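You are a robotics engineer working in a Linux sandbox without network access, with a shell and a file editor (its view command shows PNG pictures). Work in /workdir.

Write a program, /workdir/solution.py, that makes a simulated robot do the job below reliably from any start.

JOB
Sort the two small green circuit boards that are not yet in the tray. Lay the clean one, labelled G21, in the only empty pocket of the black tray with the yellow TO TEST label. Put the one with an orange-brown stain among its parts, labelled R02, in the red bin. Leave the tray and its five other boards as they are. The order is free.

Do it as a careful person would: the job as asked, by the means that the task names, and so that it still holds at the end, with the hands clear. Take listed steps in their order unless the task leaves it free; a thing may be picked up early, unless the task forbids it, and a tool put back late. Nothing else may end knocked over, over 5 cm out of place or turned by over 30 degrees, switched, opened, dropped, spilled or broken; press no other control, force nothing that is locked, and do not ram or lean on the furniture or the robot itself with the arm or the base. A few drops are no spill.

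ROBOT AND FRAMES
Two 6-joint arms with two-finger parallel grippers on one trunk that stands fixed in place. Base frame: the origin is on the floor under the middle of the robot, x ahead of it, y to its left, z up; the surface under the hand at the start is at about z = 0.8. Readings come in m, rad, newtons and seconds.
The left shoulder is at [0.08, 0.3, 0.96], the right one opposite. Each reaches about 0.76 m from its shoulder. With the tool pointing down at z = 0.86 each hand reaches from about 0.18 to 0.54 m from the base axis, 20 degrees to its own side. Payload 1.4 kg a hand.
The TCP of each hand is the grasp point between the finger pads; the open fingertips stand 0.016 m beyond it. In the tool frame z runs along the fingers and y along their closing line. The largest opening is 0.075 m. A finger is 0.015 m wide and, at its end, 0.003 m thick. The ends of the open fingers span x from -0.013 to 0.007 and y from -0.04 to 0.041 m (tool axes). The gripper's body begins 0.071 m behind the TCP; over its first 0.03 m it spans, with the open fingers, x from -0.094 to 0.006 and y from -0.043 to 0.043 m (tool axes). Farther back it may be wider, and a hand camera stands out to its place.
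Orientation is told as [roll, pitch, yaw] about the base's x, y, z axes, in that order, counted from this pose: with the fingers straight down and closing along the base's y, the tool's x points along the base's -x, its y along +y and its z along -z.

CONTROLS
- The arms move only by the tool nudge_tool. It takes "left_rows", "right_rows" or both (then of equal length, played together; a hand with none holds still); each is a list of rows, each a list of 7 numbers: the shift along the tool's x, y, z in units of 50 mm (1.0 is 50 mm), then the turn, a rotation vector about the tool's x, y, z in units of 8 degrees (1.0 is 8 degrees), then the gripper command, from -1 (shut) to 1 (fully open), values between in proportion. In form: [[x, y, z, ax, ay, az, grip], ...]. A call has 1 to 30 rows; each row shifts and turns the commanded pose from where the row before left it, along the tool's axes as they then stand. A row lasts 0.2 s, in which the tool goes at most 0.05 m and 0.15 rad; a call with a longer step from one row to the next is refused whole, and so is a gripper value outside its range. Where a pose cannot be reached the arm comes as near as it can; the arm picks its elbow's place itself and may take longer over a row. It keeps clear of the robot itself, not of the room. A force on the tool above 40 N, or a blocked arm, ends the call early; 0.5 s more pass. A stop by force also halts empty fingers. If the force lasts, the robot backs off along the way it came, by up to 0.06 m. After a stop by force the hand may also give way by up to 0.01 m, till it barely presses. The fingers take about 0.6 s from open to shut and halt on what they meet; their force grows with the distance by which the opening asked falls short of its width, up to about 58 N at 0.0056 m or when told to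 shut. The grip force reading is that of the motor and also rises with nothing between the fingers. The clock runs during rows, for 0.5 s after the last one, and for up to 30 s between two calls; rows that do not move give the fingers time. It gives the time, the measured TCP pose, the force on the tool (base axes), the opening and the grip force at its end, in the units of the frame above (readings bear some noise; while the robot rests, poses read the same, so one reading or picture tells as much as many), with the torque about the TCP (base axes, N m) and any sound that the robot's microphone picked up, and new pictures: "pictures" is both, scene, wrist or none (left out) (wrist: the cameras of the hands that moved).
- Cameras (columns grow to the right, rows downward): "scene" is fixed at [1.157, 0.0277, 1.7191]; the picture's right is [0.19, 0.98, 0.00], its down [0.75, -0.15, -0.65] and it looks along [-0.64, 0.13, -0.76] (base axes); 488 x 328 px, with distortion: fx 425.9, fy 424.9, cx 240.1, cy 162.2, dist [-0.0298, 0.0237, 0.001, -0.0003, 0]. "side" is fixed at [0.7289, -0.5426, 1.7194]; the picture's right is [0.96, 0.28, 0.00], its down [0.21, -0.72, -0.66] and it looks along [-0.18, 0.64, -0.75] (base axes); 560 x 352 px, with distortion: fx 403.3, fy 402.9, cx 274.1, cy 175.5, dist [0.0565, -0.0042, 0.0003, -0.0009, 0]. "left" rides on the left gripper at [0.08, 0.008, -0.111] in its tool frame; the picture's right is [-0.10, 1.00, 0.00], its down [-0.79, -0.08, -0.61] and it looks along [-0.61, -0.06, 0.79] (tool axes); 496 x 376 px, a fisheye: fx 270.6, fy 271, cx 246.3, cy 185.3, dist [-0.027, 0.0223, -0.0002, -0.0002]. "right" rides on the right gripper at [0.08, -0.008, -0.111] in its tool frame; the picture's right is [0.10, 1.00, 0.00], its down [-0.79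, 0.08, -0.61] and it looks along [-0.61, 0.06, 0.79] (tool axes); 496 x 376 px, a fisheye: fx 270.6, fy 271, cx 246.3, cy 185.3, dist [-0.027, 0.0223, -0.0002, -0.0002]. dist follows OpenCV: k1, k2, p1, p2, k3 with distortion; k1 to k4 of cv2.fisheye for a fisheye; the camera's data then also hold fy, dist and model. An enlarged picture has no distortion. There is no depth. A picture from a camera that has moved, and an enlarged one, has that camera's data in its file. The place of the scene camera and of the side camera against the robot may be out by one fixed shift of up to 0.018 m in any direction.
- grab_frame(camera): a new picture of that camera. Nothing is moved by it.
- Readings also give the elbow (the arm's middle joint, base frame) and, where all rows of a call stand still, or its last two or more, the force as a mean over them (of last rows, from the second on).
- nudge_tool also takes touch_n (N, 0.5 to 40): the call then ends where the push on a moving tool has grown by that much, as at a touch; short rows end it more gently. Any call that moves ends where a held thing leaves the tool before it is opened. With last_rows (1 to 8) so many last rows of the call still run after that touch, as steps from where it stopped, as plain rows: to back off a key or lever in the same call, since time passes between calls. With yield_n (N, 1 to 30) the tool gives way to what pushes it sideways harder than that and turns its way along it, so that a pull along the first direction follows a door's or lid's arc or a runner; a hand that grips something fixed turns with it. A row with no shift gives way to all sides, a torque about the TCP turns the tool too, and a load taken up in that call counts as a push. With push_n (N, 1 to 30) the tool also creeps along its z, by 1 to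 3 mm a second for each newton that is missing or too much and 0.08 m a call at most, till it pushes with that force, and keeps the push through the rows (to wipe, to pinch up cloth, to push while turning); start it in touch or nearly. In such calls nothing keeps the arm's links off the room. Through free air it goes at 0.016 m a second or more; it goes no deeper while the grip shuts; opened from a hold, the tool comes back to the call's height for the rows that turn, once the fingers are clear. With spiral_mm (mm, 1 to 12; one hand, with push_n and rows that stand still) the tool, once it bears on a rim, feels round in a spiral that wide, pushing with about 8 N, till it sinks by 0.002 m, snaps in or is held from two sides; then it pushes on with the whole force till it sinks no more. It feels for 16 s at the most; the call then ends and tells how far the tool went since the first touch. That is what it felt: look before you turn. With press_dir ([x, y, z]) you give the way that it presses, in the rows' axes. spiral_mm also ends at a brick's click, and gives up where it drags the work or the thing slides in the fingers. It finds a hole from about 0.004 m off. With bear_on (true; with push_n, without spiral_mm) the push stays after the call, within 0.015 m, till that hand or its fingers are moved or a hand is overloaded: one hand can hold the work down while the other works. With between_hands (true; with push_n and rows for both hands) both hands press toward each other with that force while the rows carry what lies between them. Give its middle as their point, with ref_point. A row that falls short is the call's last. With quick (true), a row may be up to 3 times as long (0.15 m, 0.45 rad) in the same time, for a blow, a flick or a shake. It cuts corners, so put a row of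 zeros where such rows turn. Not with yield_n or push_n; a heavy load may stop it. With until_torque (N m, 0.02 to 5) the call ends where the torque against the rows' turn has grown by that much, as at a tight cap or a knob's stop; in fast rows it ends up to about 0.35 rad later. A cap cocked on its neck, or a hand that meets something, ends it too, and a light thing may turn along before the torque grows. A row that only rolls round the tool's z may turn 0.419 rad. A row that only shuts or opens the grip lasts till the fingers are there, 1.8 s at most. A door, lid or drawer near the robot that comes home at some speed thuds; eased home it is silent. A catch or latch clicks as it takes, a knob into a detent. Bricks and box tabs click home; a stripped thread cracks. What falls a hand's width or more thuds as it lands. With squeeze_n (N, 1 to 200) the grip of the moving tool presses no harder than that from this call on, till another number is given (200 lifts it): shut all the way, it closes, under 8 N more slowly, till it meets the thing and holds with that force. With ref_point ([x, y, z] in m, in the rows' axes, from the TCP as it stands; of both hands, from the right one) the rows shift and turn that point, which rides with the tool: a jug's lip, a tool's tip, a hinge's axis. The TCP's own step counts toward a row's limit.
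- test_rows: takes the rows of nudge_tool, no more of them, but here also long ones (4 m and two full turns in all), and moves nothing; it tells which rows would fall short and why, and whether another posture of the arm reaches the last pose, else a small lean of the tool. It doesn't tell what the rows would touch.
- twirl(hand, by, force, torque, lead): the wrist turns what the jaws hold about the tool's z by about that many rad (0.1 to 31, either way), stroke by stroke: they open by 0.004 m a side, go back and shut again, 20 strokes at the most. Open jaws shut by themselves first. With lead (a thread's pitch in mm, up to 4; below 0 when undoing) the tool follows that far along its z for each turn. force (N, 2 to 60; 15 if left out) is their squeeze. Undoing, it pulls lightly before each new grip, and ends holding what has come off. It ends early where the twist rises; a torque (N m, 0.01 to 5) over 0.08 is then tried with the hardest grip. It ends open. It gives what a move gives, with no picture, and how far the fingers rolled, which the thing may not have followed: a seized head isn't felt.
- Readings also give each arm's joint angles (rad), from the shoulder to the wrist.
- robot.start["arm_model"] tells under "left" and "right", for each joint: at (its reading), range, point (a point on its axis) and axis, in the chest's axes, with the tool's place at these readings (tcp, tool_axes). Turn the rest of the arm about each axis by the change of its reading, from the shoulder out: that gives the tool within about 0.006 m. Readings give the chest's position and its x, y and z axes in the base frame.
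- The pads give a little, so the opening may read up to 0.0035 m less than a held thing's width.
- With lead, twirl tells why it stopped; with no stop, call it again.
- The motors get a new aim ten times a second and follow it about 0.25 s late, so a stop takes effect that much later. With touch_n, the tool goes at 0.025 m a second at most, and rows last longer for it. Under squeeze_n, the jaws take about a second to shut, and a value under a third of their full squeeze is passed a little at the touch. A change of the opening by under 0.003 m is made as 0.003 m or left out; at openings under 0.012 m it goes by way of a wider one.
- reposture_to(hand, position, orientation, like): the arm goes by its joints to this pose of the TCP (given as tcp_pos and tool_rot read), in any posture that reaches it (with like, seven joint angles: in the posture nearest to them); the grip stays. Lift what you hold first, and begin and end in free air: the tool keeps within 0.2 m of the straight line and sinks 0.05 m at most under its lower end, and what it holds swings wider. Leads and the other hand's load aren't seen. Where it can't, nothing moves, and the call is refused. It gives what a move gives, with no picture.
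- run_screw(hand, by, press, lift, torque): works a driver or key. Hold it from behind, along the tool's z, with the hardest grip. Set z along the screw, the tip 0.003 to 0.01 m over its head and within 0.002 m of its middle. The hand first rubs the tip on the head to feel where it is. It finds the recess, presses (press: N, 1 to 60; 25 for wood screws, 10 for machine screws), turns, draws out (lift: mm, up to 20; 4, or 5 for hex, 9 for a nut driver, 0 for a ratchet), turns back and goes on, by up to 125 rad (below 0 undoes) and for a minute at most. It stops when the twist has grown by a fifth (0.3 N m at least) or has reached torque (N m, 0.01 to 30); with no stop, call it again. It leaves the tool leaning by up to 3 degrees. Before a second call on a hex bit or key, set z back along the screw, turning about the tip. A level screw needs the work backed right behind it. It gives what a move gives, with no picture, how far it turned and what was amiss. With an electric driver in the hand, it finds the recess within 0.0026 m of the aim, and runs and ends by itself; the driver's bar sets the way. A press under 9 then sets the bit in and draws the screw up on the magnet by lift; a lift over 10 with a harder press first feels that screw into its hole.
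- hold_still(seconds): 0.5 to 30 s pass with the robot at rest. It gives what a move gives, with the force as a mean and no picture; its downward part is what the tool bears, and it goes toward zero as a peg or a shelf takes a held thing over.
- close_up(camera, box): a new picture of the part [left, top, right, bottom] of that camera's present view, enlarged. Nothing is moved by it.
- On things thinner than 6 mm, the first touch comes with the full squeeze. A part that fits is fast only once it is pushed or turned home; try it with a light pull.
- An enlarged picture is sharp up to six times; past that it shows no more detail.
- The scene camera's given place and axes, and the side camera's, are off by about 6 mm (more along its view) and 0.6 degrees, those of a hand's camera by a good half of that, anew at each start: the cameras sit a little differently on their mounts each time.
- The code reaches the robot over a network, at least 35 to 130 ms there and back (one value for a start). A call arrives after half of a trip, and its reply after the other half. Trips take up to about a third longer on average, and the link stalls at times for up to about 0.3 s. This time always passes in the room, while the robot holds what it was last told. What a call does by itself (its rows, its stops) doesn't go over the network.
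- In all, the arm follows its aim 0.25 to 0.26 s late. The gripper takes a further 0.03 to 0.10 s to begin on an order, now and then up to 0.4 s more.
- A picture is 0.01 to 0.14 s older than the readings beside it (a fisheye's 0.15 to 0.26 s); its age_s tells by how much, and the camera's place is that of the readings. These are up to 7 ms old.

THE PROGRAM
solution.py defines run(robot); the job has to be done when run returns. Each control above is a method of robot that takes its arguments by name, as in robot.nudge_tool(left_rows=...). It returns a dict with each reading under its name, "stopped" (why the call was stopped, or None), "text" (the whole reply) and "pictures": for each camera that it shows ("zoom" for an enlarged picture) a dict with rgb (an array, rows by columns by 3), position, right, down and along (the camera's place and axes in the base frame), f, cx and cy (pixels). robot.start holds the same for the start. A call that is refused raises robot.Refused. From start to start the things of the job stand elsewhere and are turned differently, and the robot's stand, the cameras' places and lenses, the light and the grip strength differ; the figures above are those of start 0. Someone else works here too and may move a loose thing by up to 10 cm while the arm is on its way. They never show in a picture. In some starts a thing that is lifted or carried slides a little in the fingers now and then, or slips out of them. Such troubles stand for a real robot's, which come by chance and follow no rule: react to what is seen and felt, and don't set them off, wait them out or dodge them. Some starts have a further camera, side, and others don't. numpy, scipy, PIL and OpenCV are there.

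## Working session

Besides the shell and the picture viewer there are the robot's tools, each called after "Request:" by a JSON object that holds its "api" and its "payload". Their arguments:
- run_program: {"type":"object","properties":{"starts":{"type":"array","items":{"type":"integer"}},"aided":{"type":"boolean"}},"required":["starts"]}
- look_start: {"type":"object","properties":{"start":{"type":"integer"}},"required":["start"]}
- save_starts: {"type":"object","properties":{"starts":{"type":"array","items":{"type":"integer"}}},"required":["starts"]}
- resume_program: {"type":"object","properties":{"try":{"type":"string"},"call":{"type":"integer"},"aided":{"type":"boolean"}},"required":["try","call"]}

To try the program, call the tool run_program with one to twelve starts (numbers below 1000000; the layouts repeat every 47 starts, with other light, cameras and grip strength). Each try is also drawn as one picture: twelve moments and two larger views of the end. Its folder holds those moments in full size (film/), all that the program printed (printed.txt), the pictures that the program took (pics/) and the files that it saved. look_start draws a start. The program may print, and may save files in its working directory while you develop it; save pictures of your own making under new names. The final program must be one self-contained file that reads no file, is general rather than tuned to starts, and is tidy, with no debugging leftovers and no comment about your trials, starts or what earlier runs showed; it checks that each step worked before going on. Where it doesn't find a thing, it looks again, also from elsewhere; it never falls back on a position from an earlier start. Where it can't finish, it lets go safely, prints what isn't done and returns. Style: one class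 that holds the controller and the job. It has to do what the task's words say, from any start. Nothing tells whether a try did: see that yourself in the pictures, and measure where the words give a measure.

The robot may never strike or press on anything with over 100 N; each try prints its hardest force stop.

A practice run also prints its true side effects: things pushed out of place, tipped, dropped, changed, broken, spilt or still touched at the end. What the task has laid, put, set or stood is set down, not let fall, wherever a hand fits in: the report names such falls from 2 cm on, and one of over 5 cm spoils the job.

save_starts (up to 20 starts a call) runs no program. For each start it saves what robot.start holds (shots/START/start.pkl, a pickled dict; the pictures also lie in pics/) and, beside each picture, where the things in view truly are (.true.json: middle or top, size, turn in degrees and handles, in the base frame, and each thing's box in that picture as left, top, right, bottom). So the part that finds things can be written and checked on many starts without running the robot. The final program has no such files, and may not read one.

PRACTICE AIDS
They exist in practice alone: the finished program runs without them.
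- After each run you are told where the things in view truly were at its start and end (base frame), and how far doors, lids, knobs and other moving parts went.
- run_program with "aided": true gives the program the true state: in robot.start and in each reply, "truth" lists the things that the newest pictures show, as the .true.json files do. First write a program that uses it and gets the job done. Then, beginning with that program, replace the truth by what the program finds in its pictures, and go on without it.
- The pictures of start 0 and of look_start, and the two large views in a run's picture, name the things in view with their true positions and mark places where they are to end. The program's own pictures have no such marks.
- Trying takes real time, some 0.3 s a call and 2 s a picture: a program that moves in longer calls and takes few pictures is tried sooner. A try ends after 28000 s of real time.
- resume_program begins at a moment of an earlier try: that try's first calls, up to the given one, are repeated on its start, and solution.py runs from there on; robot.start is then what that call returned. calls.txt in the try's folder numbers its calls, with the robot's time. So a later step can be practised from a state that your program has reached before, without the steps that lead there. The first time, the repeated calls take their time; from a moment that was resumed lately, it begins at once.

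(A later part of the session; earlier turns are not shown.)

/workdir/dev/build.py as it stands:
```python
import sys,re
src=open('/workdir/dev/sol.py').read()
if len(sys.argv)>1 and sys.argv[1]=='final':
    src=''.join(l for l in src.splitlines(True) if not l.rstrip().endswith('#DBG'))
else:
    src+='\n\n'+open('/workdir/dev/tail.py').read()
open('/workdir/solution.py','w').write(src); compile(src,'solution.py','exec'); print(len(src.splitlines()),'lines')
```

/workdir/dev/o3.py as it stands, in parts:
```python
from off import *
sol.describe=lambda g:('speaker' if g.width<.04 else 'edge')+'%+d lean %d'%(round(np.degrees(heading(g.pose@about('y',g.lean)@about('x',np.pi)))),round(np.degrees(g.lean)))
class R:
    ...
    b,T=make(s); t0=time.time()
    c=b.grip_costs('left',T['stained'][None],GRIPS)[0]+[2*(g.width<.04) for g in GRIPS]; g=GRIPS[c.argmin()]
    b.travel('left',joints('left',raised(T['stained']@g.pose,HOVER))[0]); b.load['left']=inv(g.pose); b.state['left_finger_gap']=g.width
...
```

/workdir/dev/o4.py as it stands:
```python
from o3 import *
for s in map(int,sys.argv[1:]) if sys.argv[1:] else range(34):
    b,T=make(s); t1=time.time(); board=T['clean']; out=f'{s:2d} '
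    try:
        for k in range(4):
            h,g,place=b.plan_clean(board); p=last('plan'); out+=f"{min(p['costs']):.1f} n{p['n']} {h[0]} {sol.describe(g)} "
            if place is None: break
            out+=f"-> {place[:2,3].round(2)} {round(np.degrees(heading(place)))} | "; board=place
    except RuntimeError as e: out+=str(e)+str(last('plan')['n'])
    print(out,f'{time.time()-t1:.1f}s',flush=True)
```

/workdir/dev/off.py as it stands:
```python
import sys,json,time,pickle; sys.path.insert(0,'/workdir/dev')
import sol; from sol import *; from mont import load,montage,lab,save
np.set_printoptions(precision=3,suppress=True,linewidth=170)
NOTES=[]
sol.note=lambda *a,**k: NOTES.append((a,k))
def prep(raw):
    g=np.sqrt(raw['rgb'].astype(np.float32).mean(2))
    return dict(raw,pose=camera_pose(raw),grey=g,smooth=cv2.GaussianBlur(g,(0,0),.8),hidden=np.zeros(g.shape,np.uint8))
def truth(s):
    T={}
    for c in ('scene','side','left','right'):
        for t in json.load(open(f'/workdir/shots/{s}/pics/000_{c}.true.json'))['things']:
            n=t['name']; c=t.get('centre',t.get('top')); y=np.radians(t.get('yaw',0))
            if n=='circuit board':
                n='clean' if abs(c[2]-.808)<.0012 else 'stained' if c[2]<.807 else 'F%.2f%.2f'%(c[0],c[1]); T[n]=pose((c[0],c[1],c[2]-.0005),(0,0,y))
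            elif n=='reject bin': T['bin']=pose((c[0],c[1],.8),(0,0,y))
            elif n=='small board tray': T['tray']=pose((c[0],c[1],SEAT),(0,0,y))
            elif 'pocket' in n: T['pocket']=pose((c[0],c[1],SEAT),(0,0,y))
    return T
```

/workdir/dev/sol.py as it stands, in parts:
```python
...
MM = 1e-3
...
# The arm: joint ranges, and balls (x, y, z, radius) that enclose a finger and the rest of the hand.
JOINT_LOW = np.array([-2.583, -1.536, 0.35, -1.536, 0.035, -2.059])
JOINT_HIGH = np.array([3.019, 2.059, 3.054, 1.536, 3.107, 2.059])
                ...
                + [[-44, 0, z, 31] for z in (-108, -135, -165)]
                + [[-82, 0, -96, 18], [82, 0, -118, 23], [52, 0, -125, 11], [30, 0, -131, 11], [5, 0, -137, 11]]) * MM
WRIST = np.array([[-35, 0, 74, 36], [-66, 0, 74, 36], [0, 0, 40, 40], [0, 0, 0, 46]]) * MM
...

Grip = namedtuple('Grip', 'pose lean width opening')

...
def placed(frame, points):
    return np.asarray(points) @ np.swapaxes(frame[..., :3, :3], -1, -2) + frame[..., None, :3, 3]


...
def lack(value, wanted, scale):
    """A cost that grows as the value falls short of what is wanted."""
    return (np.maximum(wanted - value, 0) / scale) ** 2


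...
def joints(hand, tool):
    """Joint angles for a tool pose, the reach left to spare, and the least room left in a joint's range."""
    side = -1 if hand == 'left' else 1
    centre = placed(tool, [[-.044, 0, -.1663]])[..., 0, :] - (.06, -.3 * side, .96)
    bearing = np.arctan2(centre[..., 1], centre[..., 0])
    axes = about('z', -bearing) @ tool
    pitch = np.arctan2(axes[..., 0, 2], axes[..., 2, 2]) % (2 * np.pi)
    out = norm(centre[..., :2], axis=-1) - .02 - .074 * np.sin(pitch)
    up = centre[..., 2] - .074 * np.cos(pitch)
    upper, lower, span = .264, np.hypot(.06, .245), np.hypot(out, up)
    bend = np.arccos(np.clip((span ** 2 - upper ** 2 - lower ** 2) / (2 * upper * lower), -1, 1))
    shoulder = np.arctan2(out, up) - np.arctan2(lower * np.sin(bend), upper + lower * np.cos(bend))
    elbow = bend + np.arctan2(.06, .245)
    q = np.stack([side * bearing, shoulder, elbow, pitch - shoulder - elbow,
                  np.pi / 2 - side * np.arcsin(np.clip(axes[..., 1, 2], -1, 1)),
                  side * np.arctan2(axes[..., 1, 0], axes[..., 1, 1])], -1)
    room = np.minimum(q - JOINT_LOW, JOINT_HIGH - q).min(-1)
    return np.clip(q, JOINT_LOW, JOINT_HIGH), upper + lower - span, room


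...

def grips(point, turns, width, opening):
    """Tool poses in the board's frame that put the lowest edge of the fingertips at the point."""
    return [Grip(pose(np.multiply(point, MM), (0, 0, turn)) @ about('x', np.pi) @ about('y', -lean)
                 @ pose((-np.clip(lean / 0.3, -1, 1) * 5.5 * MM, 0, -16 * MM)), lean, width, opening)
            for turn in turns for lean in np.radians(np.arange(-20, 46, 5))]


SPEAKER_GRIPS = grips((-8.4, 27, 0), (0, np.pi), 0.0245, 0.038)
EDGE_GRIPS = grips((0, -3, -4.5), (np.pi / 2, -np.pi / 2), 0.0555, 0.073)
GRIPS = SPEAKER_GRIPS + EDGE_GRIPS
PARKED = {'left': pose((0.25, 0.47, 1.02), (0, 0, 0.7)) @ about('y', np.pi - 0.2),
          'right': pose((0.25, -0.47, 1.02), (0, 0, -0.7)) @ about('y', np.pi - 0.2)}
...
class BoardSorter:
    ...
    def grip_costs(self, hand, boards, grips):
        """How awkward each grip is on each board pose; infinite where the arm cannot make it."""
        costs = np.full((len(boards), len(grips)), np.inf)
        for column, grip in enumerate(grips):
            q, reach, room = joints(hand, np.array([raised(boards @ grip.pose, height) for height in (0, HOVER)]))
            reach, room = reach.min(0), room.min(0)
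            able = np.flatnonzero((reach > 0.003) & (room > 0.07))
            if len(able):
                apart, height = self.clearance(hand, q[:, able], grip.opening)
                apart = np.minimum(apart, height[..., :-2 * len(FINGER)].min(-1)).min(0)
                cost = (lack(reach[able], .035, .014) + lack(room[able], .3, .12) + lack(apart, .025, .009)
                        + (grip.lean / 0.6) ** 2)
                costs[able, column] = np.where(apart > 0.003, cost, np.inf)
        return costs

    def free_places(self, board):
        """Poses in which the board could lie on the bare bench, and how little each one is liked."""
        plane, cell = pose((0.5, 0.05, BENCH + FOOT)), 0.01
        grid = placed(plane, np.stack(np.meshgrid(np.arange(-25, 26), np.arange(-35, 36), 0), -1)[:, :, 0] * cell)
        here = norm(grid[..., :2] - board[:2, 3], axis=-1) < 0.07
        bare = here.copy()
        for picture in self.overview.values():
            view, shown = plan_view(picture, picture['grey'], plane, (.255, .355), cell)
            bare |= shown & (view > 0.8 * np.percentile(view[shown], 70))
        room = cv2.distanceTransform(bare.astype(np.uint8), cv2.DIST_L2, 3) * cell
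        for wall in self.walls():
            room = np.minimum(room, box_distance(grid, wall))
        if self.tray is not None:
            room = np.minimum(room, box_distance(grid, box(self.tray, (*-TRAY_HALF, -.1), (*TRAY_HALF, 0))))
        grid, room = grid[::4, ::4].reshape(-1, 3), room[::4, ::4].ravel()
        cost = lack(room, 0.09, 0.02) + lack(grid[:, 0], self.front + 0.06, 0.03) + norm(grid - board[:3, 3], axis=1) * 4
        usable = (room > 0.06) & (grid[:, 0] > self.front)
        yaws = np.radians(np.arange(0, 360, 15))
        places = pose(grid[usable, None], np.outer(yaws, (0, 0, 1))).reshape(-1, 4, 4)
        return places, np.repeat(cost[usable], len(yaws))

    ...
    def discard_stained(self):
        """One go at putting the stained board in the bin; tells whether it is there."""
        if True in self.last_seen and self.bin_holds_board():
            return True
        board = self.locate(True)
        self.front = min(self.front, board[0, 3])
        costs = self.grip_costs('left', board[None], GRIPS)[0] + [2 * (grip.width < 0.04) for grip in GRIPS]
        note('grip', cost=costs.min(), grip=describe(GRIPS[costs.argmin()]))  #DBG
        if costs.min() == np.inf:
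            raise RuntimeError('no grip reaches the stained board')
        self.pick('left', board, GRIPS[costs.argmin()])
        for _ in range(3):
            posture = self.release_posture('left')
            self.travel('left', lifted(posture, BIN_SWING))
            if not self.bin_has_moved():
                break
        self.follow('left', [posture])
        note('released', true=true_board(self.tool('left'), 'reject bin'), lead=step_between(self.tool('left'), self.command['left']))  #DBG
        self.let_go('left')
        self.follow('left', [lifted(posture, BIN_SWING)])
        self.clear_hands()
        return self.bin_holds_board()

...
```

```bash
cd /workdir/dev; python - <<'E'
s=open('sol.py').read()
s=s.replace("JOINT_LOW = np.array([-2.583, -1.536, 0.35,","JOINT_LOW = np.array([-2.583, -1.536, 0.035,")
s=s.replace("bend = np.arccos(np.clip((span ** 2 - upper ** 2 - lower ** 2) / (2 * upper * lower), -1, 1))","bend = np.arccos(np.clip((span ** 2 - upper ** 2 - lower ** 2) / (2 * upper * lower), -1, 0.98))")
s=s.replace("upper + lower - span, room","upper + lower - span - 0.003, room")
s=s.replace("[82, 0, -118, 23], ","[82, -7, -118, 19], [82, 7, -118, 19],\n                   ")
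s=s.replace("np.radians(np.arange(-20, 46, 5))]","np.radians(np.arange(-20, 51, 5))]")
s=s.replace("Grip = namedtuple('Grip', 'pose lean width opening')","Grip = namedtuple('Grip', 'pose width opening cost lean')")
s=s.replace("def grips(point, turns, width, opening):","def grips(point, turns, width, opening, cost):")
s=s.replace("-16 * MM)), lean, width, opening)","-16 * MM)),\n                 width, opening, cost + (lean / 0.6) ** 2 + lack(0.7, lean, 0.1), lean)")
s=s.replace("(0, np.pi), 0.0245, 0.038)","(0, np.pi), 0.0245, 0.038, 0.5)")
s=s.replace("""EDGE_GRIPS = grips((0, -3, -4.5), (np.pi / 2, -np.pi / 2), 0.0555, 0.073)
GRIPS = SPEAKER_GRIPS + EDGE_GRIPS
""","""GRIPS = (SPEAKER_GRIPS + grips((0, -3, -4.5), (np.pi / 2, -np.pi / 2), 0.0555, 0.073, 0)
         + grips((0, -32, -4.5), (np.pi / 2, -np.pi / 2), 0.0555, 0.073, 2)
         + grips((-8.5, 28, -4.5), (np.pi / 2, -np.pi / 2), 0.0385, 0.056, 2))
""")
s=s.replace("""            reach, room = reach.min(0), room.min(0)
            able = np.flatnonzero((reach > 0.003) & (room > 0.07))""","""            reach, room = reach[0], room.min(0)
            able = np.flatnonzero((reach > 0.003) & (room > 0.07))""")
s=s.replace("""                cost = (lack(reach[able], .035, .014) + lack(room[able], .3, .12) + lack(apart, .025, .009)
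                        + (grip.lean / 0.6) ** 2)
""","""                cost = grip.cost + lack(reach[able], .04, .014) + lack(room[able], .3, .12) + lack(apart, .025, .009)
""")
s=s.replace("yaws = np.radians(np.arange(0, 360, 15))","yaws = np.radians(np.arange(0, 360, 20))")
s=s.replace("""        usable = (room > 0.06) & (grid[:, 0] > self.front)
""","""        usable = (room > 0.06) & (grid[:, 0] > self.front) & (np.abs(grid[:, 1]) < 0.22)
""")
s=s.replace("""        costs = self.grip_costs('left', board[None], GRIPS)[0] + [2 * (grip.width < 0.04) for grip in GRIPS]""","""        costs = self.grip_costs('left', board[None], GRIPS)[0]""")
open('sol.py','w').write(s)
for f in ('o3.py','tail.py'):
    t=open(f).read()
    t=t.replace("('speaker' if g.width<.04 else 'edge')","('speaker' if g.width<.03 else 'edge%.0f:'%(placed(g.pose,[[0,0,.016]])[0,1]*100))").replace("+[2*(g.width<.04) for g in GRIPS]","")
    open(f,'w').write(t)
E
python o4.py 0 1 4 9 13 18 20 29 32; cd ..; python dev/build.py
```

```text
 0 10.4 n792 l edge0:-90 lean 40 -> [0.53 0.06] -160 | 3.5 n792 r speaker+0 lean 35  3.0s
 1 9.0 n756 l edge0:-90 lean 40 -> [0.53 0.02] -160 | 3.1 n594 r speaker+0 lean 35  2.5s
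 4 15.1 n630 l speaker+180 lean 40 -> [ 0.45 -0.02] -100 | 1.9 n630 r speaker+0 lean 20  2.5s
 9 28.9 n306 l edge-3:-90 lean 45 -> [0.61 0.02] -160 | 8.5 n216 r speaker+0 lean 45  0.7s
13 16.0 n810 l edge-3:-90 lean 45 -> [0.53 0.02] 180 | 3.1 n810 r speaker+0 lean 35  2.9s
18 16.4 n450 l edge-3:-90 lean 40 -> [ 0.57 -0.02] -160 | 3.1 n378 r speaker+0 lean 35  0.7s
20 16.6 n828 r speaker+180 lean 45 -> [ 0.49 -0.06] 80 | 5.2 n720 r edge-1:+90 lean 15 -> [ 0.49 -0.06] 120 | 1.4 n720 r speaker+0 lean 15  6.4s
29 16.1 n1098 r edge3:-90 lean 40 -> [ 0.49 -0.1 ] -140 | 1.4 n1098 r speaker+0 lean 15  5.8s
32 14.5 n612 l speaker+180 lean 45 -> [0.45 0.02] -100 | 3.2 n576 r speaker+0 lean 20  3.5s
1277 lines
```

Request:
{"api": "run_program", "payload": {"starts": [3], "aided": true}}

```text
start 3: the program ran to its end; ended at 540 s after 422 calls; force stops 0; side effects: none; picture: runs/008_start3/film.png
truly, at the start (base frame, m): circuit board middle [0.3, -0.015, 0.808], turned -109.0 degrees; feed tray free pocket top [0.378, -0.198, 0.832], turned 180.0 degrees; circuit board middle [0.338, 0.255, 0.805], turned -92.0 degrees; reject bin middle [0.629, 0.154, 0.862], turned 43.0 degrees; circuit board middle [0.379, -0.302, 0.837], turned 180.0 degrees; circuit board middle [0.452, -0.301, 0.837], turned -180.0 degrees; small board tray middle [0.452, -0.25, 0.832], turned 180.0 degrees; circuit board middle [0.452, -0.198, 0.837], turned 180.0 degrees; circuit board middle [0.525, -0.301, 0.837], turned -180.0 degrees; circuit board middle [0.526, -0.199, 0.837], turned 180.0 degrees; nest brush middle [0.67, 0.43, 0.824], turned -168.0 degrees; rework mat middle [0.362, 0.0, 0.801], turned 180.0 degrees; near tester start button middle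 [0.552, -0.682, 0.931], slid to -0.0 (shut 0.0, open 0.004); near tester power switch middle [0.616, -0.673, 0.936], turned to 90.0 degrees (shut 0.0, open 90.0)
truly, at the end (base frame, m): circuit board middle [0.408, 0.066, 0.808], turned 119.0 degrees; feed tray free pocket top [0.378, -0.2, 0.832], turned -180.0 degrees; circuit board middle [0.482, 0.249, 0.805], turned -53.0 degrees; reject bin middle [0.61, 0.102, 0.863], turned 43.0 degrees; circuit board middle [0.379, -0.304, 0.837], turned -180.0 degrees; circuit board middle [0.452, -0.303, 0.837], turned -180.0 degrees; small board tray middle [0.452, -0.252, 0.832], turned -180.0 degrees; near tester start button middle [0.552, -0.682, 0.931], slid to -0.0 (shut 0.0, open 0.004); circuit board middle [0.526, -0.303, 0.837], turned -179.0 degrees; circuit board middle [0.452, -0.199, 0.837], turned -180.0 degrees; near tester reset button middle [0.552, -0.728, 0.931], slid to -0.0 (shut 0.0, open 0.004); near tester power switch middle [0.616, -0.673, 0.936], turned to 90.0 degrees (shut 0.0, open 90.0); circuit board middle [0.526, -0.2, 0.837], turned -180.0 degrees
truly, parts that move: near tester start button slides from 0 (shut) to 4 (open) mm: -0 at the start, -0 to -0 on the way, -0 at the end; near tester power switch turns from 0 (shut) to 90 (open) degrees: 90 at the start, 90 to 90 on the way, 90 at the end; near tester reset button slides from 0 (shut) to 4 (open) mm: -0 at the start, -0 to -0 on the way, -0 at the end; tray clamp air switch turns from 0 (shut) to 90 (open) degrees: 0 at the start, 0 to 0 on the way, 0 at the end
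41 Trouble: the board slipped out of the fingers.
90 Trouble: the tray is not where it was.
128 Trouble: the board slipped out of the fingers.
157 Trouble: the board slipped out of the fingers.
213 Trouble: the tray is not where it was.
247 Trouble: the board slipped out of the fingers.
293 Trouble: the tray is not where it was.
348 Trouble: the tray is not where it was.
411 Trouble: the tray is not where it was.
423 Not done: The clean board is not in its pocket.
calls 423 pictures 167 real 695 s cpu 74
```

```bash
cd /workdir; grep -v -e ' find ' runs/008_start3/notes.txt | head -90 | cut -c1-220
```

```text
  3 travel hand=left way=0 swing=[0 0] room=0.159 cost=0.731
  4 travel hand=right way=1 swing=[0 0] room=0.159 cost=0.734
  7 bin best=0.953 flipped=0.865
  7 bin best=0.922 flipped=0.889
  7 posture cost=0.51 q=[-0.1 0.15 1.52 1.38 1.29 1.73]
  7 travel hand=right way=1 swing=[0 0] room=0.0642 cost=1.76
  9 fingers hand=right share=0.561 correction=[-4.06 -1.2 1.79]
 14 tray spot=[0.454 -0.255] n=5 layout=<0.4409 -0.2436 0.8296 y-179.0 t3.6> cell=4
 14 tray tray=<0.4537 -0.2459 0.8365 y-179.0 t0.0> z=0.832 error=(1.7 4.1 4.5|0.0 0.0 1.0)
 14 travel hand=right way=0 swing=[0 0] room=0.0612 cost=1.76
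 17 bin best=0.953 flipped=0.865
 17 bin best=0.921 flipped=0.89
 18 afar camera=scene stain=0.127
 19 afar camera=side stain=0.122
 19 posture cost=0.199 q=[-0.31 -0.03 1.95 0.82 1.03 1.17]
 19 travel hand=left way=1 swing=[0 0] room=0.0347 cost=1.2
 21 fingers hand=left share=0.985 correction=[5.64 -1.45 -3.45]
 22 close stain=0.139 board=<0.3381 0.2477 0.8066 y-91.8 t1.8>
 23 anchor camera=scene shift=[-0.54 -17.2]
 24 located board=<0.3360 0.2535 0.8062 y-91.8 t0.0> error=(-2.0 -1.5 1.2|-0.0 -0.0 0.2) bin=(-6.7 3.6 -62.0|0.0 0.0 -1.7)
 24 grip cost=0 grip=edge-0:-90 lean 0
 25 travel hand=left way=0 swing=[0 0] room=0.0517 cost=1.05
 27 pick error=(1.7 -0.7 56.8|0.5 -1.8 -0.3) height=56.8 true=[338. 255. 805.] y-92.0 t0
 30 settle n=3 err=(-0.4 -0.1 -0.3|0.1 -0.1 0.1) lead=(-2.9 2.0 -2.9|0.0 0.5 0.1)
 31 pick error=(-0.0 -1.9 10.2|0.0 -0.2 -0.5) height=10.2 true=[338. 255. 805.] y-92.0 t0
 33 pick error=(0.0 -1.4 1.9|0.1 -0.4 -0.4) height=1.82 true=[338. 255. 805.] y-92.0 t0
 35 pick error=(0.1 -1.4 1.8|-0.2 -0.3 -0.5) height=1.79 true=[338. 255. 805.] y-92.0 t0
 37 pick error=(0.2 -1.4 1.6|0.0 -0.4 -0.4) height=1.52 true=[338. 255. 805.] y-92.0 t0
 38 closed gap=55.3 force=19.4
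 40 load off=(-0.1 -0.9 -1.0|-0.8 -1.0 0.1) gap=55.3
 40 posture cost=3.72 q=[0.28 1.01 0.88 0.89 1.94 1.01]
 40 release z=0.0285 tilt=28.7 apart=0.0169 inside=0.0333
 40 travel hand=left way=0 swing=[0.35 0] room=0.0241 cost=5.26
 41 HEARD text=[heard: thud]
 41 PRINT text=Trouble: the board slipped out of the fingers.
 42 travel hand=left way=0 swing=[0 0] room=0.0451 cost=0.925
 45 green camera=scene area=2.74e+03
 47 bin best=0.96 flipped=0.869
 47 bin best=0.925 flipped=0.892
 48 afar camera=scene stain=0.0291
 49 afar camera=side stain=0.0317
 49 posture cost=0.205 q=[0.62 0.61 1.08 1.28 0.97 0.72]
 49 travel hand=right way=0 swing=[0 0] room=0.0349 cost=1.35
 51 fingers hand=right share=0.97 correction=[-4.44 -1.15 2.52]
 52 close stain=0.0335 board=<0.2941 -0.0244 0.8102 y-107.9 t3.3>
 53 anchor camera=scene shift=[4.9 -0.0314]
 54 anchor camera=side shift=[14.3 1.1]
 54 located board=<0.3034 -0.0171 0.8064 y-107.9 t0.0> error=(3.4 -2.1 -1.6|-0.0 0.0 1.1) bin=(2.3 -4.0 -63.0|0.0 0.0 0.1)
 54 plan costs=[1] hand=right grip=speaker+0 lean 0 n=504
 55 travel hand=right way=0 swing=[0 0] room=0.0564 cost=1.13
 57 pick error=(5.3 10.3 54.0|3.8 -2.3 -0.9) height=54.7 true=[300. -15. 808.] y-109.0 t0
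 58 settle n=1 err=(-0.0 0.1 -0.5|0.2 -0.0 -0.3) lead=(-3.4 -1.8 -7.0|-0.7 0.0 0.6)
 59 pick error=(-1.3 -2.4 11.2|-0.1 -0.2 0.2) height=11 true=[300. -15. 808.] y-109.0 t0
 61 pick error=(-1.1 -2.0 1.1|-0.0 -0.4 0.2) height=0.991 true=[300. -15. 808.] y-109.0 t0
 62 closed gap=24 force=18.7
 64 load off=(-2.6 -0.5 -0.9|-0.3 -0.1 -1.1) gap=24
 64 travel hand=right way=0 swing=[0.1 0.17] room=0.0273 cost=1.42
 66 load off=(-2.6 -0.5 -0.9|-0.4 -0.1 -1.0) gap=24
 66 posture cost=1.95 q=[0.73 0.66 1.23 1.2 0.95 1.91]
 66 travel hand=left way=0 swing=[0 0] room=0.0349 cost=1.94
 68 cells rest={0:[0.688 -0.0422 0.119] 2:[-0.813 -0.862 -0.0206] 5:[-0.0203 1.08 -0.525]}
 68 insert offset=(-5.3 -8.1 56.3|-1.7 1.8 -0.2) astray=8.22 low=54.7 high=58.4 true=[-4. -7. 58.] y-180.0 t5
 70 settle n=2 err=(-0.1 0.4 -0.2|0.0 0.1 0.2) lead=(-2.5 -3.0 -3.4|-0.7 0.5 0.3)
 71 cells rest={0:[0.0127 0.0814 -0.115] 2:[-0.321 -0.813 0.36] 5:[0.251 0.8 -0.502]}
 71 insert offset=(0.9 1.2 43.1|-0.2 1.9 -0.0) astray=1.22 low=42.2 high=44.2 true=[ 1.  1. 47.] y-180.0 t3
 75 settle n=3 err=(-2.1 -0.0 -0.2|0.1 0.3 0.0) lead=(-0.5 -0.5 -1.9|0.0 -0.1 0.3)
 76 cells rest={0:[-0.848 -0.031 -0.535] 2:[0.138 -1.1 0.962] 5:[0.661 1.19 -0.629]}
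 76 insert offset=(0.9 0.2 26.3|0.3 1.2 0.6) astray=1.31 low=25.5 high=27.1 true=[-1.  1. 28.] y-180.0 t2
 80 settle n=3 err=(0.2 -0.3 1.2|-0.1 -0.2 0.1) lead=(-2.7 -1.9 -0.3|-0.4 0.2 0.0)
 81 cells rest={2:[-0.305 -0.109 -0.137] 5:[0.356 0.056 0.246]}
 81 insert offset=(1.2 2.7 7.1|-0.1 1.9 0.4) astray=2.97 low=6.16 high=8.07 true=[-1.  2. 11.] y179.0 t1
 84 settle n=3 err=(0.2 0.1 -0.2|0.0 0.1 0.1) lead=(-1.2 1.6 -1.3|0.0 0.5 0.3)
 85 cells rest={2:[-0.494 -0.665 0.0657] 5:[0.495 0.666 -0.197]}
 85 insert offset=(-1.4 -0.3 11.6|0.2 -1.1 -0.9) astray=2.11 low=10.9 high=12.2 true=[-3.  0. 14.] y179.0 t2
 89 settle n=3 err=(2.6 0.6 1.5|0.0 -0.5 -0.0) lead=(0.5 0.8 4.7|-0.3 -1.0 0.6)
 90 PRINT text=Trouble: the tray is not where it was.
 90 travel hand=left way=0 swing=[0 0] room=0.0378 cost=1.94
 91 travel hand=right way=0 swing=[0.25 0] room=0.00474 cost=2.19
 93 load off=(-2.5 -0.4 -0.9|-0.3 0.0 -1.0) gap=24
 96 settle n=2 err=(-0.3 -1.0 0.8|0.1 -0.1 0.1) lead=(-5.4 -1.4 -4.5|-0.2 0.3 0.3)
100 travel hand=right way=0 swing=[0 0] room=0.062 cost=1.65
104 bin best=0.961 flipped=0.868
104 bin best=0.925 flipped=0.892
105 afar camera=scene stain=0.0329
107 posture cost=0.208 q=[0.45 0.46 1.41 0.59 1.41 1.85]
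107 travel hand=right way=0 swing=[0 0] room=0.0322 cost=1.88
109 fingers hand=right share=0.939 correction=[-4.47 -1.16 2.5]
110 close stain=0.0334 board=<0.4438 0.0162 0.8008 y119.7 t3.9>
111 anchor camera=scene shift=[4.42 -0.0625]
111 located board=<0.4570 0.0224 0.7971 y119.7 t0.0> error=(7.0 -1.6 -10.9|-0.0 0.0 0.7) bin=(5.4 -4.3 -63.0|0.0 0.0 -0.7)
```

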